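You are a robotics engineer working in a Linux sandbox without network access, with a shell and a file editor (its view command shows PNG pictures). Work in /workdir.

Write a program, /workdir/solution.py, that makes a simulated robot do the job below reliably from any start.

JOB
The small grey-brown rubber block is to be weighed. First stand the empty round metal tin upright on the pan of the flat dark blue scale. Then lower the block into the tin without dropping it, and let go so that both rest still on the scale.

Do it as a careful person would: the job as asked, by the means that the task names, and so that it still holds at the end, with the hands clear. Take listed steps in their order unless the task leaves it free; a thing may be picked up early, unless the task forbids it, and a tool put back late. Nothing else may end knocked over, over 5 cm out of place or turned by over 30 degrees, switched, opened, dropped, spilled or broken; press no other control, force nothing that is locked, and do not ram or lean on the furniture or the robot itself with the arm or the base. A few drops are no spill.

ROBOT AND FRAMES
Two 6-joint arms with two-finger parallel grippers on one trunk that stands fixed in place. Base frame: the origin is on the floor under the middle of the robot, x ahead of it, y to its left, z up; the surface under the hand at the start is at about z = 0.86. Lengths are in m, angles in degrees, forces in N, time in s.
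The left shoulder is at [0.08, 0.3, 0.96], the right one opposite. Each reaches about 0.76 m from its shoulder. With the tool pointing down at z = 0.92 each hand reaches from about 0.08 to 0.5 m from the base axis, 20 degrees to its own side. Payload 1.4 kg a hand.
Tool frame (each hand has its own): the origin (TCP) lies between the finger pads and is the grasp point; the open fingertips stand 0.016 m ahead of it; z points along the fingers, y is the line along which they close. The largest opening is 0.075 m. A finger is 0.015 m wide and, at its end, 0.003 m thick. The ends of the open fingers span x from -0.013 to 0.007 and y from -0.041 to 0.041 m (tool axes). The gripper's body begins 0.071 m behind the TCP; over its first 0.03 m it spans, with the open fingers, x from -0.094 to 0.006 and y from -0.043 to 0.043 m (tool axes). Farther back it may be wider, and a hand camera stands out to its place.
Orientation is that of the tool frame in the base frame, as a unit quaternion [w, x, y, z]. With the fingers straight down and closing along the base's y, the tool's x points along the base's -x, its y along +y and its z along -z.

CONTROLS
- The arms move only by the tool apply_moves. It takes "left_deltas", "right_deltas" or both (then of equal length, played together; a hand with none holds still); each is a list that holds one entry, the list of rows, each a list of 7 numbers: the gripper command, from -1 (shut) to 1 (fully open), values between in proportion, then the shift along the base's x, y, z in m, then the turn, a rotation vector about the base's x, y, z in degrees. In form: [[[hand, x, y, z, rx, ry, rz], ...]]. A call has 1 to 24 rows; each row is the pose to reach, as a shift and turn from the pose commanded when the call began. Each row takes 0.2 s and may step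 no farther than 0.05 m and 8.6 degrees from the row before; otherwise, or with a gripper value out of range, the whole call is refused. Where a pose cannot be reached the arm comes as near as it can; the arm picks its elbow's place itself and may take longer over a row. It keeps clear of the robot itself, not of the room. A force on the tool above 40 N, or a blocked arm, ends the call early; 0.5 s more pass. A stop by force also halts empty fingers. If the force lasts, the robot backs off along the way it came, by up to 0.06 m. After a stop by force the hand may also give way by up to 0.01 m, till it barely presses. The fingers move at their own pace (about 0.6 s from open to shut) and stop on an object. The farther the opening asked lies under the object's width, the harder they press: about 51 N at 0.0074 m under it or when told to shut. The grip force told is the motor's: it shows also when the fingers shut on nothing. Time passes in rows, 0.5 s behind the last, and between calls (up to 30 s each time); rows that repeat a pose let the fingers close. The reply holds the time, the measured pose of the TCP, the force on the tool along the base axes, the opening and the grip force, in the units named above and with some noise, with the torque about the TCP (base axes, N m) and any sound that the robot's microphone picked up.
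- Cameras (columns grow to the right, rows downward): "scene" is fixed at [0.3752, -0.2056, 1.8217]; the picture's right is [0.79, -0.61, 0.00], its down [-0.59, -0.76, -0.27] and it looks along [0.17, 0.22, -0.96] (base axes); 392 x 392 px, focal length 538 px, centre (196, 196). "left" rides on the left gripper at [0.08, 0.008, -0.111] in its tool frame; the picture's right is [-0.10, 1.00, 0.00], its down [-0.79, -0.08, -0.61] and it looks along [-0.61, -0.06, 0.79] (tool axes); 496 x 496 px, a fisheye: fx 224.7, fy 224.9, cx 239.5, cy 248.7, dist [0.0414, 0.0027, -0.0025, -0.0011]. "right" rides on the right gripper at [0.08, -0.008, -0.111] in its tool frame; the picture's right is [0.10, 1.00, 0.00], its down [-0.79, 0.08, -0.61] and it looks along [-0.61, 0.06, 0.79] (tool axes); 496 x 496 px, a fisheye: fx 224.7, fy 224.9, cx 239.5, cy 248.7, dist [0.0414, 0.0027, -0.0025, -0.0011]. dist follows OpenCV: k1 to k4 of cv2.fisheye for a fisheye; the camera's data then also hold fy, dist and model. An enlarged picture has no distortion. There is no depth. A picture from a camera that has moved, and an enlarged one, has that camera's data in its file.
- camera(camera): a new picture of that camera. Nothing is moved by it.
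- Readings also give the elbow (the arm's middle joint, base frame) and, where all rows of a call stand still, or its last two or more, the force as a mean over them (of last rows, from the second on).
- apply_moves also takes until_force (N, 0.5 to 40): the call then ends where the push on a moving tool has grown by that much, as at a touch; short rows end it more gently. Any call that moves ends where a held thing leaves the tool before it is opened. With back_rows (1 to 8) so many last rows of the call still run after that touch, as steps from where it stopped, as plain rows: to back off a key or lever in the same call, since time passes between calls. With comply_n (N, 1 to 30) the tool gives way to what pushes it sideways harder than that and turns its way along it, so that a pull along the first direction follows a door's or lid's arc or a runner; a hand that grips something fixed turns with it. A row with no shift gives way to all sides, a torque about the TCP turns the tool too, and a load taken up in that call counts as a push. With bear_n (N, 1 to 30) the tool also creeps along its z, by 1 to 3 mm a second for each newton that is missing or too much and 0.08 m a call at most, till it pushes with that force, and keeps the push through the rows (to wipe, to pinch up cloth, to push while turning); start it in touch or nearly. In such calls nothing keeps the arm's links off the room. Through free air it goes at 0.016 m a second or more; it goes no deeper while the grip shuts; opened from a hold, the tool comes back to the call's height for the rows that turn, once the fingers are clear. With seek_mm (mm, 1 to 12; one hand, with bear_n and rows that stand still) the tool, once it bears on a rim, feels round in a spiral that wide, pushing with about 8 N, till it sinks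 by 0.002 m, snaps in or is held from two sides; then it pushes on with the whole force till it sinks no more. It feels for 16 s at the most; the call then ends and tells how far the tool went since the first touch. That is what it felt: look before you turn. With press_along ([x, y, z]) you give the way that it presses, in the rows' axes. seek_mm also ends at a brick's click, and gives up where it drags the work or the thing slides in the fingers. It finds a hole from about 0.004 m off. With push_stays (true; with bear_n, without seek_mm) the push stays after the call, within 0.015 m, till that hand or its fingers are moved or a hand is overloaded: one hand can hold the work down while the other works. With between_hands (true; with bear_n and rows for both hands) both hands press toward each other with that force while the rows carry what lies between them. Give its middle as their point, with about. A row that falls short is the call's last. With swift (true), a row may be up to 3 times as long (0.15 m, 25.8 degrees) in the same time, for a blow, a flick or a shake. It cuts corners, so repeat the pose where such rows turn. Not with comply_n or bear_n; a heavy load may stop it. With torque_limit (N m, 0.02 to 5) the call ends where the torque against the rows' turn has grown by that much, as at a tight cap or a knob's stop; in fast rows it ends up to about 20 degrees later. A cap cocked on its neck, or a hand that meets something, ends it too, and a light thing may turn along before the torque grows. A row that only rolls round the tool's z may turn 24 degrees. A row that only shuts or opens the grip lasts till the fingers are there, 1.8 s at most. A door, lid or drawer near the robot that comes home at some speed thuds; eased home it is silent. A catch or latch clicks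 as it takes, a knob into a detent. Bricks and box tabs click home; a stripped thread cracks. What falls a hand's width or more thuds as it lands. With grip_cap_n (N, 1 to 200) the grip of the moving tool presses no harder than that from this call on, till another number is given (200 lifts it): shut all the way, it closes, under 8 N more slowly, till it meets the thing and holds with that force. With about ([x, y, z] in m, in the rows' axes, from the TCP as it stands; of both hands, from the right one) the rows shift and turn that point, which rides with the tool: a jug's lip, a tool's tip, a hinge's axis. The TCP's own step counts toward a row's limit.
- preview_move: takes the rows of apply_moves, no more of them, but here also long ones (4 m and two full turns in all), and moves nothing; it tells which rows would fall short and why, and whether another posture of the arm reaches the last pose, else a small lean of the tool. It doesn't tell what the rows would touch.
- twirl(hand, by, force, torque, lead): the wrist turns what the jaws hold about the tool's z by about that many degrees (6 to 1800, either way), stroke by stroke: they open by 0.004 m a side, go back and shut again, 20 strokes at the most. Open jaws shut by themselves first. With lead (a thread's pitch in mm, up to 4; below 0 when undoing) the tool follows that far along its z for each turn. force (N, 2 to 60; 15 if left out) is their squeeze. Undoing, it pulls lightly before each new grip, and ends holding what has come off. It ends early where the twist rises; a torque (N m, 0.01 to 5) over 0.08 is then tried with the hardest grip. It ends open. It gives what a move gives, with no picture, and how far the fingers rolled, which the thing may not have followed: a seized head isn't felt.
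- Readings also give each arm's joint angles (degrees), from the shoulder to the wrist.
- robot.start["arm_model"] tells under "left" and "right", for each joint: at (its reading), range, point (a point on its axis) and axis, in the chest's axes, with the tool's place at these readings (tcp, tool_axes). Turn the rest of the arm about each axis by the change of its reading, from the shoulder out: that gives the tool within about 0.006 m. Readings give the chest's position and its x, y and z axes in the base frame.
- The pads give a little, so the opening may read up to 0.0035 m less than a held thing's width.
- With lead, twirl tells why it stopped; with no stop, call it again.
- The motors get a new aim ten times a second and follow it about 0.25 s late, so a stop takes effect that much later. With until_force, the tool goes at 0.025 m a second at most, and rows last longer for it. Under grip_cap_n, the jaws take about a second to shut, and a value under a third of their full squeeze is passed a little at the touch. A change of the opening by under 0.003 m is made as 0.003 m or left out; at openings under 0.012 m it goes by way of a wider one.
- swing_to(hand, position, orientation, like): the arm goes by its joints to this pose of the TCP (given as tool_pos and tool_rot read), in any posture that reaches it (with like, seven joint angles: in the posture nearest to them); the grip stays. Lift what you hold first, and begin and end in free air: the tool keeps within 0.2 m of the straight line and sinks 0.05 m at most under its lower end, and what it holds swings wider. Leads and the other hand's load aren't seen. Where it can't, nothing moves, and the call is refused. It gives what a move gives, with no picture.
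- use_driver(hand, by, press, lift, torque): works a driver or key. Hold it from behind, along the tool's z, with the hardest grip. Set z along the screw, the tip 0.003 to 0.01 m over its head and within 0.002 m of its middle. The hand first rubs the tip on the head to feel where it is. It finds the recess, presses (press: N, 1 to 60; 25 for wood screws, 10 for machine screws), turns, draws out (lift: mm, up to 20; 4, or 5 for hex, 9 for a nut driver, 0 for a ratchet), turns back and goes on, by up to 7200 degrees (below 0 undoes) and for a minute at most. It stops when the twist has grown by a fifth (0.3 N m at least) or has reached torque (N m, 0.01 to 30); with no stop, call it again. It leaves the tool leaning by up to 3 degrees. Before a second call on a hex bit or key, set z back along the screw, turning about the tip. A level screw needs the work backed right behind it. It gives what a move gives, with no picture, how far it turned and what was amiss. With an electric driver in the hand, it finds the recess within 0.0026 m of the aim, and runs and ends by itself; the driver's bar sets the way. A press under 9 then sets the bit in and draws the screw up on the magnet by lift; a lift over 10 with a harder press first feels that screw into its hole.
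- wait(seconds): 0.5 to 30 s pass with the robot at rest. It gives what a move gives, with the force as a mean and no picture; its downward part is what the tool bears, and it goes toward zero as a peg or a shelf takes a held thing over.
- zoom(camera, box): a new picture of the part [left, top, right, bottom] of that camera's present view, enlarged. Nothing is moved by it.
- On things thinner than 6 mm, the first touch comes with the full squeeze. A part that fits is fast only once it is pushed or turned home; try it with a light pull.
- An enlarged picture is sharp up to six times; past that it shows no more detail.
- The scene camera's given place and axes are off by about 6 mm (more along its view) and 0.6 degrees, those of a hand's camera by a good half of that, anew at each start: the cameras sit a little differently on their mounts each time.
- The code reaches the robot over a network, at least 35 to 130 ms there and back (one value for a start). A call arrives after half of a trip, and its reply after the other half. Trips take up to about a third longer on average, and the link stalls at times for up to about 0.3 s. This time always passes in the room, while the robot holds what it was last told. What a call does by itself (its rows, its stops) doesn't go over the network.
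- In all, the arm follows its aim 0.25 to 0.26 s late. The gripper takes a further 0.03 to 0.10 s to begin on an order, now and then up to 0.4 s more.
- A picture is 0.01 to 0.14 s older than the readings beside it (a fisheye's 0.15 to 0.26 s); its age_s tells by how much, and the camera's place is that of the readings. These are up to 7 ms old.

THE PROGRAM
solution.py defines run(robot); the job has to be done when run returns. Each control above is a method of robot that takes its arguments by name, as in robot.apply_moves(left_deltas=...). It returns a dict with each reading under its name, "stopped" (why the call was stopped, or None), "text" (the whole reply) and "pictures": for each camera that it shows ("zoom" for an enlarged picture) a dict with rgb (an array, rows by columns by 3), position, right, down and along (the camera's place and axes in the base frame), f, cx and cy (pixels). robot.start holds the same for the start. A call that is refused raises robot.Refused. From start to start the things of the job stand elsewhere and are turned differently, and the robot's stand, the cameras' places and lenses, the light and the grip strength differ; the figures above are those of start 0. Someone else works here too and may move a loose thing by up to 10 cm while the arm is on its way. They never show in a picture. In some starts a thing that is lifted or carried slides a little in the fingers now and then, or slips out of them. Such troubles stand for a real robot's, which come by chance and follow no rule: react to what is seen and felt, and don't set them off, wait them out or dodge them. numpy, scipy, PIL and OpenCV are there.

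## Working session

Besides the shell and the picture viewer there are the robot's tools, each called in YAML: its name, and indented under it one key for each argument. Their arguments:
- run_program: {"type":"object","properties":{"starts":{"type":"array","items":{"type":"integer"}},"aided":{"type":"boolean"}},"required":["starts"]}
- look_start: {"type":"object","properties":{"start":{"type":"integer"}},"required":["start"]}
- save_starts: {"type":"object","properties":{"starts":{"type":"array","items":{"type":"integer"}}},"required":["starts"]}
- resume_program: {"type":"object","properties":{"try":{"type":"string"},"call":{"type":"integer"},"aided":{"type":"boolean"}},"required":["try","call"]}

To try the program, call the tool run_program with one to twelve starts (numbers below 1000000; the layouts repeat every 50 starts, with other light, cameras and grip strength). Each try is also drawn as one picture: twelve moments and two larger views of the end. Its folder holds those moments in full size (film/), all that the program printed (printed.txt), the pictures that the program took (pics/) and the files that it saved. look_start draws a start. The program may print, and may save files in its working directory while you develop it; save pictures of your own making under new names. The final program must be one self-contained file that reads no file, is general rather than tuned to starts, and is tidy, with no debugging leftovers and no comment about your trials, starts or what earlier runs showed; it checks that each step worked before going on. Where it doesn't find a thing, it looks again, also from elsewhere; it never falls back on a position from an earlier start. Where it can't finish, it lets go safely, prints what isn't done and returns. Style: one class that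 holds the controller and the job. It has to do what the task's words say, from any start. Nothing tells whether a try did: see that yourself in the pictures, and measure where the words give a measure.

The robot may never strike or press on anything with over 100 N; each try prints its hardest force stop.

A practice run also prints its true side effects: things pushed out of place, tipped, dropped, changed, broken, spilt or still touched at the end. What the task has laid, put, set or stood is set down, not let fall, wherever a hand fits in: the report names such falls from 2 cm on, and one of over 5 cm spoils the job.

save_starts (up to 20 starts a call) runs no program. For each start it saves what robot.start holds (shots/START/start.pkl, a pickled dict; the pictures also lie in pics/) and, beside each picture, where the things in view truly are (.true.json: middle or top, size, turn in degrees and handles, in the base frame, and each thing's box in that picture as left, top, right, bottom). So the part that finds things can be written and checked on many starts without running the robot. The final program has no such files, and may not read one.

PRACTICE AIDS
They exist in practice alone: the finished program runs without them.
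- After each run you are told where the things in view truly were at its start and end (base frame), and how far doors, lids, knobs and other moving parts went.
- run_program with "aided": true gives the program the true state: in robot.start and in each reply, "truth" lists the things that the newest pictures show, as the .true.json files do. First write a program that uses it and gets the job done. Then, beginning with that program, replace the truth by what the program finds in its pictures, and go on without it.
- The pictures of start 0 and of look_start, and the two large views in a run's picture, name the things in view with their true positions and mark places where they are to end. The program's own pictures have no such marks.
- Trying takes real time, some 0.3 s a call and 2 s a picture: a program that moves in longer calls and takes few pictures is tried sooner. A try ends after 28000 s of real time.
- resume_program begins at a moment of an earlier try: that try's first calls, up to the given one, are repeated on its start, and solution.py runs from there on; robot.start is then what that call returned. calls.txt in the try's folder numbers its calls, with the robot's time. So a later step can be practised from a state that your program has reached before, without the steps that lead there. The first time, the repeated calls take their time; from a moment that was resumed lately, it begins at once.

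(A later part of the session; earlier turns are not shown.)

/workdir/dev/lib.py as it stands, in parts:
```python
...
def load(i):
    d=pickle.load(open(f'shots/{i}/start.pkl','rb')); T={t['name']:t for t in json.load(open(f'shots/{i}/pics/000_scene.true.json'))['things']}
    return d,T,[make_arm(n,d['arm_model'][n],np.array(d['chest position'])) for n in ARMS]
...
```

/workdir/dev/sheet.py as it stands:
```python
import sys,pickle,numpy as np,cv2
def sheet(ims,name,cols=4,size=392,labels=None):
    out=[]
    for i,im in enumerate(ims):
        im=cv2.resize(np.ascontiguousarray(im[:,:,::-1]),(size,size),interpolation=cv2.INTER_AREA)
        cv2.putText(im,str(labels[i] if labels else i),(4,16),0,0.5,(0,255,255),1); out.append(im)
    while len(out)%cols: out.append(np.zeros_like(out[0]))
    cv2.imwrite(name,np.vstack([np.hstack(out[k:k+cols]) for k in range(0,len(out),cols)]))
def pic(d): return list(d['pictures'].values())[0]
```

```bash
cd /workdir && cat src/e_ctl.py dev/debug.py
```

```text
# ---------------------------------------------------------------- the robot

CRUISE = BENCH + 0.14
ROUNDS = 14


class Weighing:
    """The controller and the job. A step that goes wrong raises RuntimeError, and the job starts over from a new look."""

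    def __init__(self, robot):
        self.robot = robot
        self.reading = robot.start
        chest = np.array(robot.start["chest position"])
        self.arms = [make_arm(name, robot.start["arm_model"][name], chest) for name in ARMS]
        for arm in self.arms:
            arm.command = self.read_pose(arm)
        self.things, self.bare, self.front = {}, {}, None

    # ------------------------------------------------------------ moving

    def read_pose(self, arm):
        w, x, y, z = self.reading[arm.name + "_tool_rot"]
        pose = shift(*self.reading[arm.name + "_tool_pos"])
        pose[:3, :3] = Rotation.from_quat([x, y, z, w]).as_matrix()
        return pose

    def pose(self, arm):
        return corrected(arm, self.read_pose(arm))

    def aim(self, arm):
        return corrected(arm, arm.command)

    def width(self, arm):
        return self.reading[arm.name + "_grip_width"]

    def holds(self, arm):
        return arm.load is not None and max(0.0015, arm.load.width - 0.01) < self.width(arm) < arm.load.width + 0.006

    def send(self, arm, commands):
        """Run through commanded poses, one a row."""
        grip = 2 * arm.opening / FULL_OPENING - 1
        for first in range(0, len(commands), 24):
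            batch = commands[first:first + 24]
            twists = [twist_between(arm.command, pose) for pose in batch]
            rows = [[grip, *t[:3].tolist(), *np.degrees(t[3:]).tolist()] for t in twists]
            self.reading = self.robot.apply_moves(**{arm.name + "_deltas": [rows]})
            if self.reading["stopped"]:
                pose = self.read_pose(arm)
                arm.command = shift(*turn(2, bearing(arm, pose))[:3, :3] @ SAG) @ pose
                raise RuntimeError(self.reading["stopped"])
            arm.command = batch[-1]
            if arm.load and not self.holds(arm):
                raise RuntimeError(f"the {arm.load.shape.name} is not in the fingers")

    def move(self, arm, *goals, pace=0.04):
        """Go through true poses, easing in and out, at no more than pace metres a row."""
        arm.parked = False
        path = [self.aim(arm)]
        for goal in goals:
            count = 2 + int(np.abs(twist_between(path[-1], goal) * [100, 100, 100, 20, 20, 20]).sum())
            path += [within_reach(arm, pose, 0.001) for pose in arc(arm, path[-1], goal, np.linspace(0, 1, count)[1:])]
        path = [arm.command, *corrected(arm, np.array(path[1:]), inverse=True)]
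        twists = np.array([twist_between(a, b) for a, b in zip(path, path[1:])])
        run = np.r_[0, np.cumsum(np.maximum(np.linalg.norm(twists[:, :3], axis=1) / pace,
                                            np.linalg.norm(twists[:, 3:], axis=1) / np.radians(7.5)) + 1e-9)]
        count = int(run[-1]) + 2
        speeds = np.minimum(1, 0.5 * np.minimum(np.arange(1, count + 1), np.arange(count, 0, -1)))
        marks = np.interp(np.cumsum(speeds) / speeds.sum() * run[-1], run, np.arange(len(run)))
        steps = np.minimum(marks.astype(int), len(twists) - 1)
        self.send(arm, [nudged(path[i], (mark - i) * twists[i]) for i, mark in zip(steps, marks)] + [path[-1]])

    def travel(self, arm, goal):
        """Take the empty hand to a pose, over the top of everything."""
        self.move(arm, *[within_reach(arm, lifted(pose, max(0, CRUISE - pose[2, 3]))) for pose in (self.aim(arm), goal)],
                  within_reach(arm, goal))

    def park(self, arm, outward=40):
        if arm.parked != outward:
            self.travel(arm, shift(*arm.base) @ turn(2, outward * arm.side) @ shift(0.28, 0, CRUISE + 0.03) @ hand_axes(20))
            arm.parked = outward

    def make_way(self, arm):
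        for other in self.arms:
            if other is not arm:
                self.park(other)

    def settle(self, arm, goal, tolerance=0.002):
        """Trim the command until the soft joints have really brought the tool to the goal."""
        goal = within_reach(arm, goal, 0.001)
        for gain in (1.0, 0.8, 0.8):
            miss = twist_between(self.pose(arm), goal)
            if np.linalg.norm(miss[:2]) < tolerance and -0.012 < miss[2] < 0.002:
                break
            self.move(arm, nudged(self.aim(arm), gain * miss * [1, 1, 0.7, 0.5, 0.5, 0.5]))

    def lower(self, arm, goal, beyond=0.0):
        """Feel down to the goal, or by beyond past it, until the tool is borne. Returns the height left over."""
        pressed, limit = 0.0, 0.022
        for _ in range(30):
            miss = twist_between(self.pose(arm), goal)
            height = -miss[2]
            if height < 0.0015 - beyond or pressed > limit:
                break
            step = np.clip(height - 0.006, min(0.004, max(height + beyond, 0.002)), 0.012)
            trim = miss * [0.7, 0.7, 0, 0.3, 0.3, 0.3] * (pressed < 0.003 or limit > 0.02)
            self.move(arm, nudged(self.aim(arm), trim - [0, 0, step, 0, 0, 0]))
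            gone = height - (self.pose(arm)[2, 3] - goal[2, 3])
            pressed, limit = (0.0, 0.0065) if gone > 0.65 * step else (pressed + step - gone, limit)
        if pressed > 0.004:
            self.move(arm, lifted(self.aim(arm), pressed - 0.002))
        return self.pose(arm)[2, 3] - goal[2, 3]

    def grip(self, arm, opening):
        arm.opening = min(opening, FULL_OPENING)
        self.send(arm, [arm.command] * 2)

    # ------------------------------------------------------------ looking

    def hand_view(self, arm, box=None):
        """A picture from a hand's camera, placed where that camera truly is."""
        if box is None:
            picture = self.robot.camera(camera=arm.name)["pictures"][arm.name]
        else:
            picture = self.robot.zoom(camera=arm.name, box=box)["pictures"]["zoom"]
        view = make_view(picture)
        view.pose = self.pose(arm) @ shift(*arm.mount) @ np.linalg.inv(self.read_pose(arm)) @ view.pose
        return view

    def behind_hand(self, arm, view, with_load=True):
        """A mask of what the fingers and their load hide."""
        parts = [finger_points(part, self.width(arm), side)
                 for side in (1, -1) for part in (FINGER, np.vstack([FINGER[[0, -1]], FINGER_ROOT]))]
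        if arm.load and with_load:
            parts.append(carried(arm.load.held, arm.load.shape.surface))
        return np.max([cover(view, carried(self.pose(arm), part)) for part in parts], 0)

    def calibrate(self, arm):
        """Find from the fingers how the camera sits on its mount, and from the scale how far the readings are off."""
        scale = self.things["scale"]
        self.make_way(arm)
        for back, aside, tilt in ((0.08, 0, 32), (0.15, 8, 25), (0.12, -8, 36)):
            arm.opening = FULL_OPENING
            self.travel(arm, shift(*arm.base) @ turn(2, bearing(arm, scale.pose) + aside)
                        @ shift(min(distance(arm, scale.pose), 0.58) - back, 0, CRUISE + 0.03) @ hand_axes(tilt))
            view, tool, read = self.hand_view(arm, [150, 160, 330, 340]), self.pose(arm), self.read_pose(arm)
            fingers = fit(view, FINGERS, tool, loose([0.003, 0.003, 0.005], [0.3] * 3, view.pose))
            if fingers.match < 0.5:
                continue
            arm.mount = arm.mount + (np.linalg.inv(fingers.pose) @ tool)[:3, 3]
            view = self.hand_view(arm)
            seen = fit(view, SCALE, scale.pose, loose([0.01] * 3, [3] * 3, lever=scale.pose[:3, 3] - tool[:3, 3]),
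                       self.behind_hand(arm, view))
            if seen.match > 0.4:
                error = twist_between(read, scale.pose @ np.linalg.inv(seen.pose) @ tool)
                arm.error = nudged(np.eye(4), (error.reshape(2, 3) @ turn(2, bearing(arm, read))[:3, :3]).ravel())
                arm.calibrated = True
                return
        raise RuntimeError(f"the {arm.name} hand's camera doesn't find the scale")

    def views(self):
        """Views of the work area: from above, then again with the arms elsewhere, then from the hands."""
        for outward in (40, 62):
            for arm in self.arms:
                self.park(arm, outward)
            yield make_view(self.robot.camera(camera="scene")["pictures"]["scene"])
        for arm in self.arms:
            self.make_way(arm)
            for inward, radius in ((10, 0.42), (35, 0.47)):
                self.travel(arm, shift(*arm.base) @ turn(2, -inward * arm.side) @ shift(radius, 0, CRUISE + 0.05) @ hand_axes(25))
                view = self.hand_view(arm)
                view.free &= 1 - self.behind_hand(arm, view)
                yield view

    def survey(self):
        """Find the scale, the tin and the block afresh."""
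        found, scene = {}, None
        for view in self.views():
            scene = scene or view
            for name in LIES:
                seen = found.get(name) or search(view, name, found)
                if seen is None:
                    break
                if name == "scale" and name not in found:
                    seen = self.faced(view, seen)
                found[name] = seen
            else:
                self.things = found
                self.front = self.front or min(carried(t.pose, t.shape.surface)[:, 0].min() for t in found.values())
                self.bare = {name: empty_places(scene, name, found, self.front) for name in ("tin", "block")}
                return
        raise RuntimeError(f"the {name} can't be found")

    def faced(self, view, scale):
        """The scale with its x axis pointing away from its display."""
        poses = [scale.pose @ turn(2, half) for half in (0, 180)]
        known = self.things.get("scale")
        if known is None:
            scale.pose = max(poses, key=lambda pose: patch(view, pose @ shift(*DISPLAY_MIDDLE), [0.01, 0.03], 0.022).mean())
            return scale
        scale.pose = max(poses, key=lambda pose: pose[:3, 0] @ known.pose[:3, 0])
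        return known if np.linalg.norm(scale.pose[:3, 3] - known.pose[:3, 3]) < 0.005 else scale

    def look_at(self, arm, view, name):
        """A close sighting of a thing that should be near its known place."""
        known, hidden = self.things[name], self.behind_hand(arm, view)
        lean = 1.2 if lean_of(known.pose) < 3 else 5
        modes = loose([0.008, 0.008, 0.004], [lean, lean, {"scale": 1.5, "tin": 0, "block": 5}[name]])
        seen = max((fit(view, shape, known.pose, modes, hidden) for shape in LIES[name]), key=lambda s: s.match)
        if seen.match < LEAST_CLOSE_MATCH[name] or seen.shape is not known.shape:
            raise RuntimeError(f"the {name} is not where it was")
        return seen

    def look_at_load(self, arm, view):
        """Find how the held thing sits in the fingers by now."""
        load, tool = arm.load, self.pose(arm)
        guess = tool @ load.held
        if load.shape is TIN:
            shape, hidden, degrees = TIN, 0, [2.5, 7, 0]
        else:
            shape = rubber(self.width(arm) + 0.001, load.shape.size[2])
            hidden, degrees = self.behind_hand(arm, view, with_load=False), [1.5, 7, 1.5]
        seen = fit(view, shape, guess, loose([0.005, 0.001, 0.005], degrees, guess, guess[:3, 3] - tool[:3, 3]), hidden)
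        if seen.match > LEAST_MATCH[shape.name]:
            load.held = np.linalg.inv(tool) @ seen.pose
        return seen

    # ------------------------------------------------------------ handling

    def pick(self, step):
        arm, way, name = step.arm, step.way, step.name
        self.make_way(arm)
        arm.opening = way.opening
        back = 0.035 if name == "tin" else 0.01
        self.travel(arm, lifted(self.things[name].pose @ step.grasp @ shift(z=-back), 0.06 - 0.8 * back))
        thing = self.look_at(arm, self.hand_view(arm), name)
        grasp = thing.pose @ step.grasp
        if slack(arm, grasp) < -0.008:
            raise RuntimeError(f"the {name} is out of reach")
        self.move(arm, lifted(grasp, 0.022), pace=0.02)
        self.settle(arm, lifted(grasp, 0.026), 0.005)
        if self.lower(arm, grasp) > 0.007:
            raise RuntimeError(f"the fingers don't get down round the {name}")
        self.grip(arm, 0)
        origin = shift(*thing.pose[:3, 3]) @ turn(2, yaw_of(thing.pose) + step.spin)
        arm.load = SimpleNamespace(shape=thing.shape, width=way.width, hold=way.hold, held=np.linalg.inv(way.hold),
                                   origin=origin)
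        if not self.holds(arm):
            raise RuntimeError(f"the fingers didn't catch the {name}")
        self.move(arm, lifted(origin @ way.hold, 0.045), pace=0.015)

    def carry(self, arm, tool):
        """Take the load to a pose of the tool, no higher than it takes to clear the other things."""
        load, lifts = arm.load, np.arange(0, 0.12, 0.005)
        foot = carried(load.held, load.shape.surface[load.shape.surface[:, 2] == 0])
        balls = np.vstack([hand_balls(load.width), np.c_[foot, np.zeros(len(foot))]])
        route = np.array([within_reach(arm, pose) for pose in arc(arm, self.aim(arm), tool, np.linspace(0, 1, 25))])
        obstacles = others(self.things, load.shape.name)
        room = clearance(shift(z=lifts)[:, None] @ route, balls, obstacles)
        heights = uniform_filter1d(maximum_filter1d(lifts[np.minimum(room, 0.024).argmax(0)], 9), 5)
        self.move(arm, *(shift(z=heights) @ route), tool, pace=0.03)

    def setting_pose(self, arm, goal, in_tin):
        """The tool's pose that puts the load on the goal, as level as the arm can hold it there."""
        load = arm.load
        level = goal @ np.linalg.inv(load.held)
        nominal = twist_between(level, goal @ load.hold)[3:]
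        options = []
        for part in np.linspace(0, 1, 6):
            tool = nudged(level, np.r_[0, 0, 0, part * nominal])
            surface = carried(tool @ load.held, load.shape.surface)
            tool[:3, 3] += goal[:3, 3] - np.r_[surface[:, :2].mean(0), surface[:, 2].min()]
            spare = min(slack(arm, tool), slack(arm, lifted(tool, 0.05 * in_tin)) + 0.005)
            room = clearance(tool, hand_balls(load.width), [self.things["scale"]])
            tilt = np.degrees(np.arccos(-tool[2, 2]))
            cost = (lean_of(tool @ load.held) / 4) ** 2 + in_tin * tightness(tilt)
            options.append((cost + (max(0.004 - spare, 0) / 0.002) ** 2 + (max(0.008 - room, 0) / 0.003) ** 2, tool))
        return min(options, key=lambda option: option[0])[1]

    def place(self, step):
        arm, goal = step.arm, step.goal
        in_tin = step.final and step.name == "block"
        rise = TIN.size[2] + 0.02 if in_tin else 0.035
        self.carry(arm, lifted(self.setting_pose(arm, goal, in_tin), rise))
        for _ in range(3):
            for look in range(2 if in_tin else 1):
                view = self.hand_view(arm)
                self.look_at_load(arm, view)
                if step.final:
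                    goal = self.goal_as_seen(arm, view, step)
                tool = self.setting_pose(arm, goal, in_tin)
                self.settle(arm, lifted(tool, rise - 0.012), 0.002 if in_tin else 0.005)
            if self.lower(arm, tool, beyond=0.012) < 0.014:
                return self.release(arm)
            self.move(arm, lifted(tool, rise + 0.01), pace=0.015)
        raise RuntimeError(f"the {step.name} doesn't go down to its place")

    def goal_as_seen(self, arm, view, step):
        """The step's goal, moved along with the hand camera's sighting of the scale or the tin."""
        name = "scale" if step.name == "tin" else "tin"
        known, seen = self.things[name], self.look_at(arm, view, name)
        if name == "tin":
            return shift(*middle_of(seen) - middle_of(known)) @ step.goal
        return shift(*(seen.pose @ np.linalg.inv(known.pose) @ step.goal)[:3, 3] - step.goal[:3, 3]) @ step.goal

    def release(self, arm):
        """Open the fingers a little and draw them out upward."""
        wall = self.width(arm) < 0.01
        arm.load = None
        self.grip(arm, self.width(arm) + (0.024 if wall else 0.012))
        self.move(arm, lifted(self.aim(arm) @ shift(z=-0.008), 0.07), pace=0.015)

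    def let_go(self, arm):
        """After a setback: put back what is still held, and free the hand."""
        if self.holds(arm):
            tool = self.setting_pose(arm, arm.load.origin, False)
            self.move(arm, lifted(self.aim(arm), 0.04), pace=0.015)
            self.carry(arm, lifted(tool, 0.035))
            self.lower(arm, tool, beyond=0.03)
        if not arm.parked:
            self.release(arm)

    # ------------------------------------------------------------ the job

    def next_thing(self):
        return "tin" if not is_on_pan(self.things) else "block" if not is_in_tin(self.things) else None

    def work(self):
        """Look, and do the next step. Returns True when nothing is left to do."""
        self.survey()
        name = self.next_thing()
        if name is None:
            return True
        for arm in self.arms:
            if not arm.calibrated:
                self.calibrate(arm)
        step = plan_step(name, self.arms, self.things, self.bare)
        if step is None:
            raise RuntimeError(f"no way is found to move the {name}")
        self.pick(step)
        self.place(step)
        return False

    def run(self):
        for _ in range(ROUNDS):
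            try:
                for arm in self.arms:
                    if arm.troubled:
                        self.let_go(arm)
                        arm.troubled = False
                if self.work():
                    print("The tin stands on the pan with the block in it.")
                    return
            except (RuntimeError, self.robot.Refused) as setback:
                print("Setback:", setback)
                for arm in self.arms:
                    arm.troubled = not arm.parked
        print("Not done.")


def run(robot):
    Weighing(robot).run()


# ======== development wrapper
import pickle,time,re
NAME={'scale':'bench scale','tin':'tack tin','block':'crepe rubber block'}
np.set_printoptions(suppress=True,precision=3,linewidth=200)
MM=np.array([1e3,1e3,1e3,57.3,57.3,57.3])
LOG=open('dbg.txt','w'); FITS=[]; _fit=fit
def say(*a): print(*a,file=LOG,flush=True)
def fit(view,shape,guess,modes,hidden=0):
    r=_fit(view,shape,guess,modes,hidden)
    FITS.append(dict(view=getattr(view,'n',None),vpose=view.pose.copy(),name=shape.name,size=getattr(shape,'size',None),guess=guess,modes=modes,pose=r.pose.copy(),match=r.match,hidden=np.packbits(hidden) if np.ndim(hidden) else None))
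    if view.dist is not None or shape is FINGERS: say('     fit',getattr(view,'n',None),shape.name,'m%.2f sh%.2f su%.1f'%(r.match,r.shown,r.surprise),(twist_between(guess,r.pose)*MM).round(1))
    return r
PICS=[]; _mv=make_view
def make_view(p):
    v=_mv(p); v.n=len(PICS); PICS.append(p); return v
class Spy:
    def __init__(s,robot): s.r=robot; s.start=robot.start; s.Refused=robot.Refused; s.truth={}; s.n=0; s.upd(robot.start)
    def upd(s,r):
        for t in r.get('truth',[]): s.truth[t['name']]=t
        return r
    def __getattr__(s,k):
        def f(**a):
            s.n+=1; r=s.upd(getattr(s.r,k)(**a))
            if k=='apply_moves':
                odd=[l for l in r['text'].split('\n') if not re.match(r'(left|right|chest|time_s|stops so far)',l)]
                if odd: say('   TEXT',odd)
            return r
        return f
    def tell(s):
        return ' '.join(f"{k}{s.truth[NAME[k]]['centre']}t{s.truth[NAME[k]]['tilt']}f{s.truth[NAME[k]]['foot_top_z'][0]}" for k in('tin','block') if NAME[k] in s.truth)
class X(Weighing):
    def st(s,arm,tag):
        say(f"  [{s.robot.n} {s.reading['time_s']:.0f}s] {tag} {arm.name[0]} w{s.width(arm)} F{s.reading[arm.name+'_contact_force']} tcp{s.pose(arm)[:3,3].round(4)} lag{(twist_between(arm.command,s.read_pose(arm))*MM).round(1)[:3]} sl{slack(arm,s.aim(arm))*1e3:.0f}",s.robot.tell())
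    def send(s,arm,c):
        try: super().send(arm,c)
        finally: s.st(arm,'send%d'%len(c))
    def survey(s):
        try: super().survey()
        finally: say('SURVEY',{k:(middle_of(t).round(3).tolist(),round(float(yaw_of(t.pose))),round(lean_of(t.pose)),round(t.match,2),t.shape.size[2]) for k,t in s.things.items()},{k:len(b) for k,b in s.bare.items()})
    def calibrate(s,arm):
        super().calibrate(arm); say('CALIB',arm.name,(arm.mount*1e3).round(1),(twist_between(np.eye(4),arm.error)*MM).round(1))
    def pick(s,p):
        G=s.things[p.name].pose@p.grasp
        m=f"STEP {p.name} {p.arm.name} c{p.cost:.1f} tilt{p.way.tilt} lean{np.degrees(np.arcsin(abs(G[2,1]))):.0f} final {p.final} goal{p.goal[:3,3].round(3)} sl{slack(p.arm,G)*1e3:.0f}/{slack(p.arm,p.goal@p.way.hold)*1e3:.0f}"
        say(m); print(m); super().pick(p)
    def lower(s,arm,goal,beyond=0.0):
        say(' LOWER to',goal[:3,3].round(4)); r=super().lower(arm,goal,beyond); say(' LOWERED',(twist_between(goal,s.pose(arm))*MM).round(1)); return r
    def look_at_load(s,arm,view):
        r=super().look_at_load(arm,view); say(' LOAD',(twist_between(np.eye(4),arm.load.hold@arm.load.held)*MM).round(1),'seen',middle_of(r)); return r
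    def look_at(s,arm,view,name):
        r=super().look_at(arm,view,name); say(' SEEN',name,middle_of(r)); return r
    def work(s):
        try: return super().work()
        except Exception as e: say('SETBACK',e); raise
def run(robot):
    t=time.process_time()
    try: X(Spy(robot)).run()
    finally: pickle.dump((PICS,FITS),open('log.pkl','wb')); say('cpu',time.process_time()-t)
```

```bash
cd /workdir && ls runs | tail -12; ls runs/007_start4; cat runs/007_start4/printed.txt; cut -c1-220 runs/007_start4/dbg.txt | head -150; cat dev/lib.py dev/show.py dev/t_scene.py dev/t_plan.py
```

```text
003_start0
004_start0
004_start3
004_start4
005_start0
006_start19
007_start1
007_start4
007_start9
calls.txt
dbg.txt
film
film.png
log.pkl
pics
printed.txt
solution.py
STEP tin right c2.4 tilt30 lean6 final True goal[ 0.524 -0.021  0.882] sl42/41
STEP block right c1.8 tilt30 lean0 final True goal[ 0.525 -0.021  0.886] sl96/39
The tin stands on the pan with the block in it.
  [1 3s] send11 l w0.075 F[1.9, 0.9, 0.7] tcp[0.273 0.481 1.03 ] lag[-1.3  0.7 -0.2] sl36 tin[0.603, -0.209, 0.885]t0f0.86 block[0.388, -0.221, 0.871]t0f0.86
  [2 6s] send11 r w0.075 F[3.2, -1.2, 1.6] tcp[ 0.277 -0.479  1.029] lag[ 2.9  1.1 -1. ] sl36 tin[0.603, -0.209, 0.885]t0f0.86 block[0.388, -0.221, 0.871]t0f0.86
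SURVEY {'scale': ([0.532, -0.01, 0.871], 0, 0, np.float64(0.6), np.float64(0.022)), 'tin': ([0.601, -0.21, 0.885], 0, 0, np.float64(0.72), np.float64(0.05)), 'block': ([0.387, -0.22, 0.871], -44, 0, np.float64(0.63), np.
  [4 12s] send16 l w0.075 F[-8.8, 6.6, -5.8] tcp[0.463 0.034 1.032] lag[-2.1 -0.4  2.2] sl26 tin[0.603, -0.209, 0.885]t0f0.86 block[0.388, -0.221, 0.871]t0f0.86
     fit 1 fingers m0.71 sh0.89 su1.1 [ 1.8 -2.7 -0.1  0.2 -0.1 -0. ]
     fit 2 scale m0.57 sh0.93 su2.0 [ -8.8  16.8 -14.    1.6   3.8  -0.2]
CALIB left [ 2.5  1.3 -1.7] [  3.6 -11.8   8.7   0.7  -4.1   0.2]
  [7 16s] send16 l w0.075 F[3.2, 1.6, 1.9] tcp[0.278 0.483 1.028] lag[ 2.8  2.7 -2.5] sl31 tin[0.603, -0.209, 0.885]t0f0.86 block[0.388, -0.221, 0.871]t0f0.86
  [8 20s] send15 r w0.075 F[-3.2, -2.5, -2.7] tcp[ 0.461 -0.053  1.03 ] lag[-2.5 -0.9 -0.4] sl34 tin[0.603, -0.209, 0.885]t0f0.86 block[0.388, -0.221, 0.871]t0f0.86
     fit 3 fingers m0.68 sh0.89 su1.6 [ 2.   3.1 -4.2 -0.2 -0.1 -0. ]
     fit 4 scale m0.57 sh1.00 su1.5 [ 1.7 13.2 11.6  1.7 -2.1  1.5]
CALIB right [ 0.5 -1.6 -5.4] [-1.1 -7.2 -7.5 -0.3  2.7 -1.5]
STEP tin right c2.4 tilt30 lean6 final True goal[ 0.524 -0.021  0.882] sl42/41
  [11 24s] send10 r w0.044 F[6.7, 0.6, 0.6] tcp[ 0.582 -0.266  0.956] lag[-2.   0.9 -7.3] sl30 tin[0.551, -0.209, 0.885]t0f0.86 block[0.388, -0.221, 0.871]t0f0.86
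     fit 5 tin m0.70 sh1.00 su5.0 [-39.5  -6.3   1.4   0.1  -0.5   0. ]
 SEEN tin [ 0.561 -0.217  0.886]
  [13 26s] send5 r w0.044 F[5.0, 0.2, 0.6] tcp[ 0.561 -0.269  0.918] lag[-0.1  1.3 -5.9] sl70 tin[0.551, -0.209, 0.885]t0f0.86 block[0.388, -0.221, 0.871]t0f0.86
  [14 27s] send3 r w0.044 F[6.4, 0.4, -0.1] tcp[ 0.56  -0.271  0.923] lag[-1.3  0.8 -7.8] sl69 tin[0.551, -0.209, 0.885]t0f0.86 block[0.388, -0.221, 0.871]t0f0.86
  [15 28s] send3 r w0.044 F[-0.5, 1.3, -2.6] tcp[ 0.56  -0.271  0.925] lag[-2.1  0.5 -8.8] sl67 tin[0.551, -0.209, 0.885]t0f0.86 block[0.388, -0.221, 0.871]t0f0.86
  [16 30s] send3 r w0.044 F[-2.8, -0.4, -3.0] tcp[ 0.563 -0.27   0.927] lag[-0.7  0.5 -8.4] sl67 tin[0.551, -0.209, 0.885]t0f0.86 block[0.388, -0.221, 0.871]t0f0.86
 LOWER to [ 0.561 -0.27   0.902]
  [17 31s] send3 r w0.044 F[5.2, 0.4, 0.4] tcp[ 0.562 -0.27   0.919] lag[-0.   0.5 -4.8] sl73 tin[0.551, -0.209, 0.885]t0f0.86 block[0.388, -0.221, 0.871]t0f0.86
  [18 32s] send3 r w0.044 F[4.7, -0.1, 0.2] tcp[ 0.561 -0.27   0.909] lag[-0.5  0.9 -3.8] sl78 tin[0.551, -0.209, 0.885]t0f0.86 block[0.388, -0.221, 0.871]t0f0.86
  [19 33s] send3 r w0.044 F[4.0, 0.3, 0.8] tcp[ 0.561 -0.271  0.906] lag[-0.5  0.5 -3.2] sl80 tin[0.551, -0.209, 0.885]t0f0.86 block[0.388, -0.221, 0.871]t0f0.86
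  [20 34s] send3 r w0.044 F[-2.6, -0.4, -0.4] tcp[ 0.56  -0.271  0.904] lag[-1.8  0.3 -1.6] sl81 tin[0.551, -0.209, 0.885]t0f0.86 block[0.388, -0.221, 0.871]t0f0.86
  [21 36s] send3 r w0.044 F[-5.0, -0.2, -0.6] tcp[ 0.56  -0.271  0.904] lag[-2.4 -0.   0.6] sl81 tin[0.551, -0.209, 0.885]t0f0.86 block[0.388, -0.221, 0.871]t0f0.86
  [22 37s] send3 r w0.044 F[-1.3, -0.3, 0.7] tcp[ 0.561 -0.27   0.905] lag[-1.6  0.4  3.2] sl81 tin[0.551, -0.209, 0.885]t0f0.86 block[0.388, -0.221, 0.871]t0f0.86
  [23 38s] send3 r w0.044 F[-1.3, -0.4, 1.5] tcp[ 0.563 -0.271  0.904] lag[0.2 0.2 5.1] sl82 tin[0.551, -0.209, 0.885]t0f0.86 block[0.388, -0.221, 0.871]t0f0.86
  [24 39s] send3 r w0.044 F[-3.0, -0.6, -0.9] tcp[ 0.562 -0.27   0.904] lag[-1.5  1.  -1. ] sl80 tin[0.551, -0.209, 0.885]t0f0.86 block[0.388, -0.221, 0.871]t0f0.86
 LOWERED [ 0.3  0.6  2.1 -0.1 -0.5 -0. ]
  [25 40s] send2 r w0.0022 F[-1.9, 0.4, -0.2] tcp[ 0.562 -0.27   0.905] lag[-1.   0.5 -0.7] sl80 tin[0.565, -0.211, 0.885]t0f0.86 block[0.388, -0.221, 0.871]t0f0.86
  [26 42s] send5 r w0.0022 F[-2.4, 0.5, -2.4] tcp[ 0.559 -0.27   0.942] lag[-2.7 -0.2 -5.4] sl57 tin[0.561, -0.211, 0.923]t2f0.895 block[0.388, -0.221, 0.871]t0f0.86
  [27 45s] send9 r w0.0022 F[-6.0, -3.2, -3.4] tcp[ 0.54  -0.073  0.96 ] lag[-1.6 -1.8  1.8] sl25 tin[0.524, -0.022, 0.938]t1f0.911 block[0.388, -0.221, 0.871]t0f0.86
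     fit 6 tin m0.60 sh1.00 su1.4 [ 1.3 -1.6 -3.8 -1.6  0.8 -0. ]
 LOAD [ 0.6 -2.  -3.8 -1.2  1.3  0. ] seen [ 0.524 -0.024  0.94 ]
     fit 6 scale m0.58 sh0.44 su0.2 [ 0.2  0.1 -0.3  0.2  0.1  0. ]
 SEEN scale [ 0.532 -0.01   0.871]
 LOWER to [ 0.54  -0.071  0.925]
  [29 46s] send3 r w0.0022 F[0.7, 0.0, 0.6] tcp[ 0.541 -0.072  0.95 ] lag[-1.  -2.4  3.5] sl32 tin[0.525, -0.022, 0.928]t2f0.901 block[0.388, -0.221, 0.871]t0f0.86
  [30 47s] send3 r w0.0022 F[2.6, 0.7, 1.1] tcp[ 0.541 -0.072  0.934] lag[-0.5 -3.1 -0.4] sl39 tin[0.524, -0.021, 0.912]t2f0.884 block[0.388, -0.221, 0.871]t0f0.86
  [31 48s] send3 r w0.0022 F[5.9, 2.0, 1.8] tcp[ 0.544 -0.069  0.929] lag[ 3.1 -1.  -1.4] sl43 tin[0.528, -0.018, 0.907]t0f0.882 block[0.388, -0.221, 0.871]t0f0.86
  [32 50s] send3 r w0.0022 F[5.7, 2.0, 2.5] tcp[ 0.544 -0.069  0.928] lag[5.3 0.3 2.4] sl47 tin[0.527, -0.018, 0.907]t0f0.882 block[0.388, -0.221, 0.871]t0f0.86
  [33 51s] send3 r w0.0022 F[7.6, 3.0, 4.6] tcp[ 0.544 -0.069  0.928] lag[5.  0.3 6.3] sl49 tin[0.527, -0.018, 0.908]t1f0.882 block[0.388, -0.221, 0.871]t0f0.86
  [34 52s] send3 r w0.0022 F[1.7, 1.5, 0.8] tcp[ 0.543 -0.069  0.928] lag[4.7 0.3 0.8] sl46 tin[0.527, -0.018, 0.908]t1f0.882 block[0.388, -0.221, 0.871]t0f0.86
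 LOWERED [ 3.1  1.9  3.2 -0.2 -0.9  0.2]
  [35 53s] send2 r w0.026 F[1.9, 0.4, -0.9] tcp[ 0.543 -0.069  0.928] lag[4.7 0.2 0.8] sl46 tin[0.527, -0.018, 0.907]t0f0.882 block[0.388, -0.221, 0.871]t0f0.86
  [36 56s] send8 r w0.026 F[-6.5, -3.8, -3.9] tcp[ 0.535 -0.073  1.007] lag[-0.  -1.9  2.2] sl11 tin[0.527, -0.018, 0.907]t0f0.882 block[0.388, -0.221, 0.871]t0f0.86
  [37 59s] send16 r w0.026 F[1.8, -2.1, -0.8] tcp[ 0.278 -0.48   1.03 ] lag[ 3.7  0.1 -0.5] sl38 tin[0.527, -0.018, 0.907]t0f0.882 block[0.388, -0.221, 0.871]t0f0.86
SURVEY {'scale': ([0.532, -0.01, 0.871], 0, 0, np.float64(0.6), np.float64(0.022)), 'tin': ([0.525, -0.021, 0.907], 0, 0, np.float64(0.66), np.float64(0.05)), 'block': ([0.387, -0.22, 0.871], -44, 0, np.float64(0.62), np
STEP block right c1.8 tilt30 lean0 final True goal[ 0.525 -0.021  0.886] sl96/39
  [39 64s] send11 r w0.0747 F[0.9, -0.1, 2.5] tcp[ 0.382 -0.215  0.948] lag[-0.8  0.8  6.2] sl67 tin[0.527, -0.018, 0.907]t0f0.882 block[0.388, -0.221, 0.871]t0f0.86
     fit 8 block m0.58 sh1.00 su1.2 [-0.7 -2.6 -4.5  0.1  0.4 -0.1]
     fit 8 block m0.15 sh1.00 su1.6 [-9.2 -7.8 -0.4 -0.2  0.2  2.5]
 SEEN block [ 0.387 -0.223  0.866]
  [41 66s] send5 r w0.0747 F[-0.7, -0.6, 1.0] tcp[ 0.386 -0.22   0.902] lag[0.1 1.8 3.7] sl87 tin[0.527, -0.018, 0.907]t0f0.882 block[0.388, -0.221, 0.871]t0f0.86
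 LOWER to [ 0.386 -0.222  0.876]
  [42 67s] send3 r w0.0747 F[0.0, 0.7, 1.1] tcp[ 0.387 -0.222  0.891] lag[0.6 1.9 4.7] sl92 tin[0.527, -0.018, 0.907]t0f0.882 block[0.388, -0.221, 0.871]t0f0.86
  [43 68s] send3 r w0.0747 F[0.3, 1.1, 0.9] tcp[ 0.387 -0.222  0.881] lag[1.5 1.5 3.7] sl96 tin[0.527, -0.018, 0.907]t0f0.882 block[0.388, -0.221, 0.871]t0f0.86
  [44 69s] send3 r w0.0747 F[0.1, 1.0, 1.5] tcp[ 0.385 -0.223  0.877] lag[0.5 1.2 3.5] sl97 tin[0.527, -0.018, 0.907]t0f0.882 block[0.388, -0.221, 0.871]t0f0.86
 LOWERED [-0.5 -0.3  0.8 -0.1 -0.2 -0. ]
  [45 71s] send2 r w0.0462 F[-0.5, 0.8, 2.0] tcp[ 0.386 -0.223  0.877] lag[1.2 1.2 3.4] sl97 tin[0.527, -0.018, 0.907]t0f0.882 block[0.388, -0.221, 0.871]t0f0.86
  [46 73s] send6 r w0.0462 F[-0.4, -0.3, -2.9] tcp[ 0.382 -0.224  0.913] lag[-4.3 -1.4 -7.9] sl77 tin[0.527, -0.018, 0.907]t0f0.882 block[0.384, -0.223, 0.907]t1f0.895
  [47 76s] send13 r w0.0462 F[2.2, 0.8, 0.2] tcp[ 0.524 -0.024  0.977] lag[-0.5 -3.  -0. ] sl7 tin[0.527, -0.018, 0.907]t0f0.882 block[0.526, -0.023, 0.966]t1f0.954
     fit 9 block m0.64 sh0.74 su0.5 [ 1.7  0.6  0.5 -0.6  0.7  0.1]
 LOAD [ 1.8 -0.3  0.5 -0.2  0.9  0.1] seen [ 0.527 -0.023  0.967]
     fit 9 tin m0.68 sh0.76 su0.5 [ 1.7  1.5  0.6 -0.5  0.1  0. ]
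 SEEN tin [ 0.527 -0.019  0.908]
  [49 78s] send3 r w0.0462 F[0.4, -0.2, 1.0] tcp[ 0.524 -0.021  0.97 ] lag[-0.5 -3.3  0.7] sl9 tin[0.527, -0.018, 0.907]t0f0.882 block[0.526, -0.019, 0.958]t1f0.946
     fit 10 block m0.63 sh0.75 su0.2 [-0.1  0.2 -0.3  0.   0.2 -0. ]
 LOAD [ 1.8 -0.1  0.2 -0.1  1.1  0.1] seen [ 0.527 -0.019  0.96 ]
     fit 10 tin m0.69 sh0.78 su0.7 [ 0.6  1.   1.5 -0.7  0.2  0. ]
 SEEN tin [ 0.526 -0.02   0.909]
 LOWER to [ 0.523 -0.021  0.909]
  [51 79s] send3 r w0.0462 F[7.1, 3.1, 1.0] tcp[ 0.523 -0.021  0.946] lag[ -1.   -3.1 -10.7] sl16 tin[0.527, -0.018, 0.907]t0f0.882 block[0.525, -0.02, 0.934]t3f0.921
  [52 81s] send3 r w0.0462 F[6.7, 4.4, 1.0] tcp[ 0.523 -0.02   0.933] lag[ -1.8  -2.1 -11.5] sl24 tin[0.527, -0.018, 0.907]t0f0.882 block[0.524, -0.019, 0.921]t2f0.909
  [53 82s] send3 r w0.0462 F[7.1, 4.3, 0.7] tcp[ 0.523 -0.021  0.923] lag[ -2.   -2.2 -10.2] sl31 tin[0.527, -0.018, 0.907]t0f0.882 block[0.524, -0.019, 0.911]t2f0.898
  [54 83s] send3 r w0.0462 F[5.9, 3.0, 1.7] tcp[ 0.524 -0.02   0.917] lag[-1.3 -1.3 -8.2] sl35 tin[0.527, -0.018, 0.907]t0f0.882 block[0.525, -0.018, 0.905]t2f0.893
  [55 84s] send3 r w0.0462 F[5.4, 3.0, -0.7] tcp[ 0.524 -0.021  0.911] lag[-0.9 -1.1 -9.9] sl38 tin[0.526, -0.018, 0.907]t0f0.882 block[0.525, -0.019, 0.899]t1f0.887
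  [56 85s] send3 r w0.0462 F[6.3, 3.2, 0.2] tcp[ 0.525 -0.02   0.91 ] lag[-0.  -0.5 -7.3] sl40 tin[0.527, -0.018, 0.907]t0f0.882 block[0.526, -0.018, 0.898]t1f0.886
  [57 87s] send3 r w0.0462 F[3.1, 2.7, 0.9] tcp[ 0.525 -0.02   0.909] lag[ 1.1  0.6 -4.1] sl42 tin[0.527, -0.017, 0.907]t0f0.882 block[0.526, -0.018, 0.897]t1f0.886
  [58 88s] send3 r w0.0462 F[5.2, 4.0, 2.5] tcp[ 0.525 -0.02   0.909] lag[ 1.2  0.6 -0.2] sl44 tin[0.527, -0.017, 0.907]t0f0.882 block[0.526, -0.018, 0.897]t1f0.886
  [59 89s] send3 r w0.0462 F[0.8, 0.4, -1.4] tcp[ 0.525 -0.02   0.909] lag[ 1.1  0.1 -7.5] sl41 tin[0.527, -0.017, 0.907]t0f0.882 block[0.526, -0.018, 0.897]t1f0.886
 LOWERED [ 1.7  0.9  0.4  0.3 -1.  -0. ]
  [60 90s] send2 r w0.058 F[4.2, 3.3, -1.2] tcp[ 0.525 -0.02   0.909] lag[ 1.1  0.3 -7.4] sl41 tin[0.527, -0.017, 0.907]t0f0.882 block[0.527, -0.017, 0.897]t0f0.886
  [61 92s] send8 r w0.0583 F[-6.1, -4.8, -3.3] tcp[ 0.52  -0.022  0.998] lag[-0.1 -0.1  4. ] sl7 tin[0.527, -0.018, 0.907]t0f0.882 block[0.527, -0.017, 0.897]t0f0.886
  [62 96s] send17 r w0.0583 F[3.2, -2.0, 1.5] tcp[ 0.278 -0.482  1.031] lag[ 3.5 -1.4  0.7] sl38 tin[0.527, -0.018, 0.907]t0f0.882 block[0.527, -0.017, 0.897]t0f0.886
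  [64 99s] send5 l w0.075 F[-0.7, -4.0, -2.8] tcp[0.19  0.546 1.028] lag[-1.4 -1.6 -1.9] sl31 tin[0.527, -0.018, 0.907]t0f0.882 block[0.527, -0.017, 0.897]t0f0.886
  [65 100s] send5 r w0.0583 F[1.4, -1.9, 1.4] tcp[ 0.193 -0.548  1.029] lag[ 1.  -0.8 -1.3] sl38 tin[0.527, -0.018, 0.907]t0f0.882 block[0.527, -0.017, 0.897]t0f0.886
  [67 102s] send5 r w0.0583 F[-1.9, 0.0, -0.5] tcp[ 0.273 -0.481  1.03 ] lag[-1.2 -0.7  0.1] sl38 tin[0.527, -0.018, 0.907]t0f0.882 block[0.527, -0.017, 0.897]t0f0.886
  [68 106s] send14 l w0.075 F[-4.6, 0.0, -3.4] tcp[0.471 0.227 1.053] lag[-3.3 -0.1  2.8] sl17 tin[0.527, -0.018, 0.907]t0f0.882 block[0.527, -0.017, 0.897]t0f0.886
     fit 13 tin m0.71 sh1.00 su2.0 [6.1 3.1 3.  0.  0.  0. ]
     fit 13 tin m0.33 sh1.00 su1.5 [ 1.1 -5.8  0.3  0.   0.   0. ]
     fit 13 tin m0.30 sh1.00 su2.5 [ 5.8 -7.9  0.2  0.   0.   0. ]
     fit 13 block m0.31 sh1.00 su4.0 [  5.5 -10.    8.6   0.    0.   -0.2]
     fit 13 block m0.31 sh1.00 su4.8 [  6.  -13.3   9.1   0.    0.   -0.3]
     fit 13 block m0.42 sh1.00 su1.1 [ 3.2  0.7  0.8  0.   0.  -2. ]
     fit 13 block m0.28 sh1.00 su0.4 [ 0.6  0.8 -1.   0.   0.   0. ]
     fit 13 block m0.29 sh1.00 su3.6 [ 4.5 10.  -6.8  0.   0.   0.3]
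     fit 13 block m0.20 sh1.00 su0.7 [ 0.9  0.1  0.9  0.   0.  -1.7]
  [70 110s] send7 l w0.075 F[-4.2, 1.8, -2.3] tcp[0.424 0.046 1.051] lag[0.3 1.1 1.1] sl4 tin[0.527, -0.018, 0.907]t0f0.882 block[0.527, -0.017, 0.897]t0f0.886
     fit 14 block m0.35 sh1.00 su1.2 [ 2.4 -3.6 -0.2  0.   0.  -1.7]
     fit 14 block m0.30 sh1.00 su2.7 [-0.7  9.2 -3.9  0.   0.  -0.3]
     fit 14 block m0.29 sh1.00 su1.4 [-2.9 -4.5  1.   0.   0.  -0.6]
     fit 14 block m0.33 sh1.00 su3.8 [ 3.1 13.6 -4.7  0.   0.   0.1]
     fit 14 block m0.32 sh1.00 su0.2 [0.5 0.3 0.5 0.  0.  0.2]
     fit 14 block m0.33 sh1.00 su1.6 [ 1.  -1.7  2.4  0.   0.   3.9]
  [72 116s] send15 l w0.075 F[3.4, 2.0, 2.1] tcp[0.277 0.481 1.031] lag[2.4 0.6 0.7] sl31 tin[0.527, -0.018, 0.907]t0f0.882 block[0.527, -0.017, 0.897]t0f0.886
  [73 118s] send11 r w0.0583 F[-5.3, -1.5, -4.7] tcp[ 0.474 -0.229  1.052] lag[-0.  -1.5  2. ] sl32 tin[0.527, -0.018, 0.907]t0f0.882 block[0.527, -0.017, 0.897]t0f0.886
     fit 15 block m0.31 sh1.00 su0.9 [-1.7  0.1 -1.7  0.   0.   1.6]
     fit 15 block m0.29 sh1.00 su1.0 [-3.9  0.9 -0.1  0.   0.  -0. ]
     fit 15 block m0.28 sh1.00 su3.2 [ 9.4 -7.2 -3.9  0.   0.   0.4]
     fit 15 block m0.34 sh1.00 su0.8 [ 1.7 -2.3 -1.1  0.   0.   0.2]
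     fit 15 block m0.34 sh1.00 su4.1 [  4.1 -12.8  -6.9   0.    0.    1. ]
     fit 15 block m0.46 sh1.00 su2.0 [4.  1.2 4.2 0.  0.  3. ]
  [75 122s] send7 r w0.0583 F[-4.3, -2.8, -3.0] tcp[ 0.441 -0.035  1.052] lag[-0.2 -1.6  2.2] sl4 tin[0.527, -0.018, 0.907]t0f0.882 block[0.527, -0.017, 0.897]t0f0.886
     fit 16 block m0.46 sh1.00 su3.4 [11.1  6.9  3.   0.   0.   1.3]
     fit 16 block m0.31 sh1.00 su0.6 [-2.2 -0.5 -0.8  0.   0.  -0.4]
     fit 16 block m0.29 sh1.00 su1.3 [-2.4  4.5  0.1  0.   0.  -0.1]
     fit 16 block m0.35 sh1.00 su1.0 [ 1.6 -3.6 -0.7  0.   0.  -0.5]
     fit 16 block m0.46 sh1.00 su1.9 [ 3.7  0.4  3.5  0.   0.  -3.5]
     fit 16 block m0.35 sh1.00 su4.9 [  3.5 -17.6  -5.7   0.    0.   -0.7]
SURVEY {'scale': ([0.532, -0.01, 0.871], 0, 0, np.float64(0.6), np.float64(0.022)), 'tin': ([0.526, -0.022, 0.907], 0, 0, np.float64(0.71), np.float64(0.05)), 'block': ([0.539, -0.012, 0.897], 31, 0, np.float64(0.46), np
cpu 15.916813814
import sys,pickle,json,time,glob; sys.path.insert(0,'dev')
for f in sorted(glob.glob('src/[a-d]_*.py')): exec(open(f).read())
from sheet import sheet
np.set_printoptions(suppress=True,precision=3,linewidth=220)
NAME={'scale':'bench scale','tin':'tack tin','block':'crepe rubber block'}
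SH={'scale':SCALE,'tin':TIN,'block':BLOCK}
def tp(T,k):
    t=T[NAME[k]]; return shift(t['centre'][0],t['centre'][1],t['centre'][2]-SH[k].size[2]/2)@turn(2,0 if k=='tin' else t['yaw']+(90 if k=='scale' else 0))
def tthings(T): return {k:SimpleNamespace(shape=SH[k],pose=tp(T,k)) for k in NAME}
def load(i):
    d=pickle.load(open(f'shots/{i}/start.pkl','rb')); T={t['name']:t for t in json.load(open(f'shots/{i}/pics/000_scene.true.json'))['things']}
    return d,T,[make_arm(n,d['arm_model'][n],np.array(d['chest position'])) for n in ARMS]
def paint(im,view,thing,col,k=1):
    p=drawn(view,thing.shape,thing.pose,np.eye(6)[:1])[0]
    for q in p: cv2.circle(im,tuple(np.round((q+0.5)*k-0.5).astype(int).tolist()),1,col,-1)
exec(open('dev/lib.py').read())
# usage: show.py run[:views] ...   draws fits on views
ims=[];lab=[]
for a in sys.argv[1:]:
    run,_,idx=a.partition(':'); PICS,FITS=pickle.load(open(f'runs/{run}/log.pkl','rb'))
    for n in ([int(i) for i in idx.split(',')] if idx else range(len(PICS))):
        v=make_view(PICS[n]); im=cv2.resize(np.ascontiguousarray(PICS[n]['rgb']),None,fx=2,fy=2,interpolation=cv2.INTER_CUBIC); t=''
        F=[f for f in FITS if f['view']==n]
        for name in('scale','tin','block','fingers'):
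            G=[f for f in F if f['name']==name]
            if not G: continue
            f=max(G,key=lambda f:f['match']); v.pose=f['vpose']
            sh={'scale':SCALE,'tin':TIN,'fingers':FINGERS}.get(name) or rubber(*f['size'][1:])
            paint(im,v,SimpleNamespace(shape=sh,pose=f['pose']),{'scale':(255,255,0),'tin':(255,0,0)}.get(name,(0,255,0)),2); t+=' %s%.2f'%(name[0],f['match'])
        if v.dist is not None: im=im[60:760,130:830]
        ims.append(im); lab.append(f'{run[4:]}:{n}{t}')
sheet(ims,'v.png',4,490,lab)
exec(open('dev/lib.py').read())
from multiprocessing import Pool
def one(i):
    d,T,arms=load(i); v=make_view(d['pictures']['scene']); s=f'{i:2d}'; t0=time.time(); things={}
    for k in NAME:
        f=search(v,k,things)
        if f is None: s+=f' | {k} NONE'; continue
        things[k]=f; e=(f.pose[:3,3]-tp(T,k)[:3,3])*1000
        s+=f" | {k} {e.round(0)} {(yaw_of(f.pose)-yaw_of(tp(T,k))+90)%180-90:.1f} m{f.match:.2f} t{tint(v,f):.2f} h{f.shape.size[2]}"
    b=bare_bench(v,things); pl=plan_view(v,BENCH,0.004); im=pl.rgb.copy(); im[~b.bare]*=[1,0.5,0.5]
    return s+' %.1f'%(time.time()-t0), np.ascontiguousarray(im.transpose(1,0,2)[::-1,::-1]).astype(np.uint8)
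R=Pool(6).map(one,range(35))
for s,_ in R: print(s)
cv2.imwrite('v.png',np.vstack([np.hstack([r[1][:,:,::-1] for r in R[k:k+7]]) for k in range(0,35,7)]))
exec(open('dev/lib.py').read())
from multiprocessing import Pool
def one(i):
    d,T,arms=load(i); v=make_view(d['pictures']['scene']); things=tthings(T); s=f'{i:2d}'; t0=time.time()
    front=min(carried(t.pose, t.shape.surface)[:, 0].min() for t in things.values()); bare={k:empty_places(v,k,things,front) for k in('tin','block')}
    for n in range(5):
        k='tin' if not is_on_pan(things) else 'block' if not is_in_tin(things) else None
        if k is None: break
        p=plan_step(k,arms,things,{n:B[gap(things['block' if n=='tin' else 'tin'],B[:,:3,3],True)>0.055] for n,B in bare.items()})
        if p is None: s+=' NOPLAN'; break
        G=things[k].pose@p.grasp; P=p.goal@p.way.hold
        lean=np.degrees(np.arcsin(abs(G[2,1])))
        s+=f" | {k[0]}{p.arm.name[0].upper()} c{p.cost:.1f} t{p.way.tilt}"+(f" l{lean:.0f}" if lean>6 else '')+f" s{1000*slack(p.arm,G):.0f}/{1000*slack(p.arm,P):.0f}"
        if not p.final: s+=f" via{p.goal[:2,3].round(2)}"
        elif k=='tin': s+=f" off{(1000*(p.goal[:2,3]-things['scale'].pose[:2,3]-PAN_MIDDLE)).round()}"
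        things[k]=SimpleNamespace(shape=things[k].shape,pose=p.goal)
    return s+' %.1fs'%(time.time()-t0)
for s in Pool(2).map(one,range(35)): print(s)
```

```bash
cd /workdir && python - <<'E'
import json,collections
D=collections.defaultdict(list)
for i in range(35):
    for t in json.load(open(f'shots/{i}/pics/000_scene.true.json'))['things']:
        D[t['name']].append(t)
import numpy as np
for k,v in D.items():
    c=np.array([t.get('centre',t.get('top')) for t in v]); print(k,len(v),v[0].get('size'),c.min(0),c.max(0),v[0].get('foot_top_z'))
E
cat runs/007_start4/calls.txt | head -5; tail -5 runs/007_start9/printed.txt
```

```text
tack tin 35 [0.112, 0.109, 0.05] [ 0.449 -0.269  0.885] [0.74  0.002 0.885] [0.86, 0.91]
bench scale pan 35 [0.216, 0.19] [ 0.452 -0.05   0.882] [0.694 0.311 0.882] None
crepe rubber block 35 [0.078, 0.052, 0.022] [ 0.332 -0.258  0.871] [0.568 0.048 0.871] [0.86, 0.882]
tissue sheet 35 None [ 0.49 -0.61  0.86] [ 0.59 -0.41  0.86] None
bench scale 35 [0.24, 0.27, 0.022] [ 0.434 -0.05   0.871] [0.676 0.311 0.871] [0.86, 0.882]
bench scale tare button 35 None [ 0.333 -0.128  0.883] [0.575 0.233 0.883] None
inspection ticket 86 [0.09, 0.055, 0.001] [ 0.74 -0.57  0.86] [ 0.84 -0.15  0.86] [0.86, 0.861]
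ink pad 1 [0.11, 0.144, 0.016] [0.754 0.07  0.868] [0.754 0.07  0.868] [0.86, 0.876]
detector switch 1 None [0.433 0.69  0.925] [0.433 0.69  0.925] None
1 2.8 s apply_moves
2 5.7 s apply_moves
3 5.8 s camera
4 11.5 s apply_moves
5 11.6 s zoom
Setback: the block can't be found
Setback: the block can't be found
Setback: the block can't be found
Setback: the block can't be found
Not done.
```

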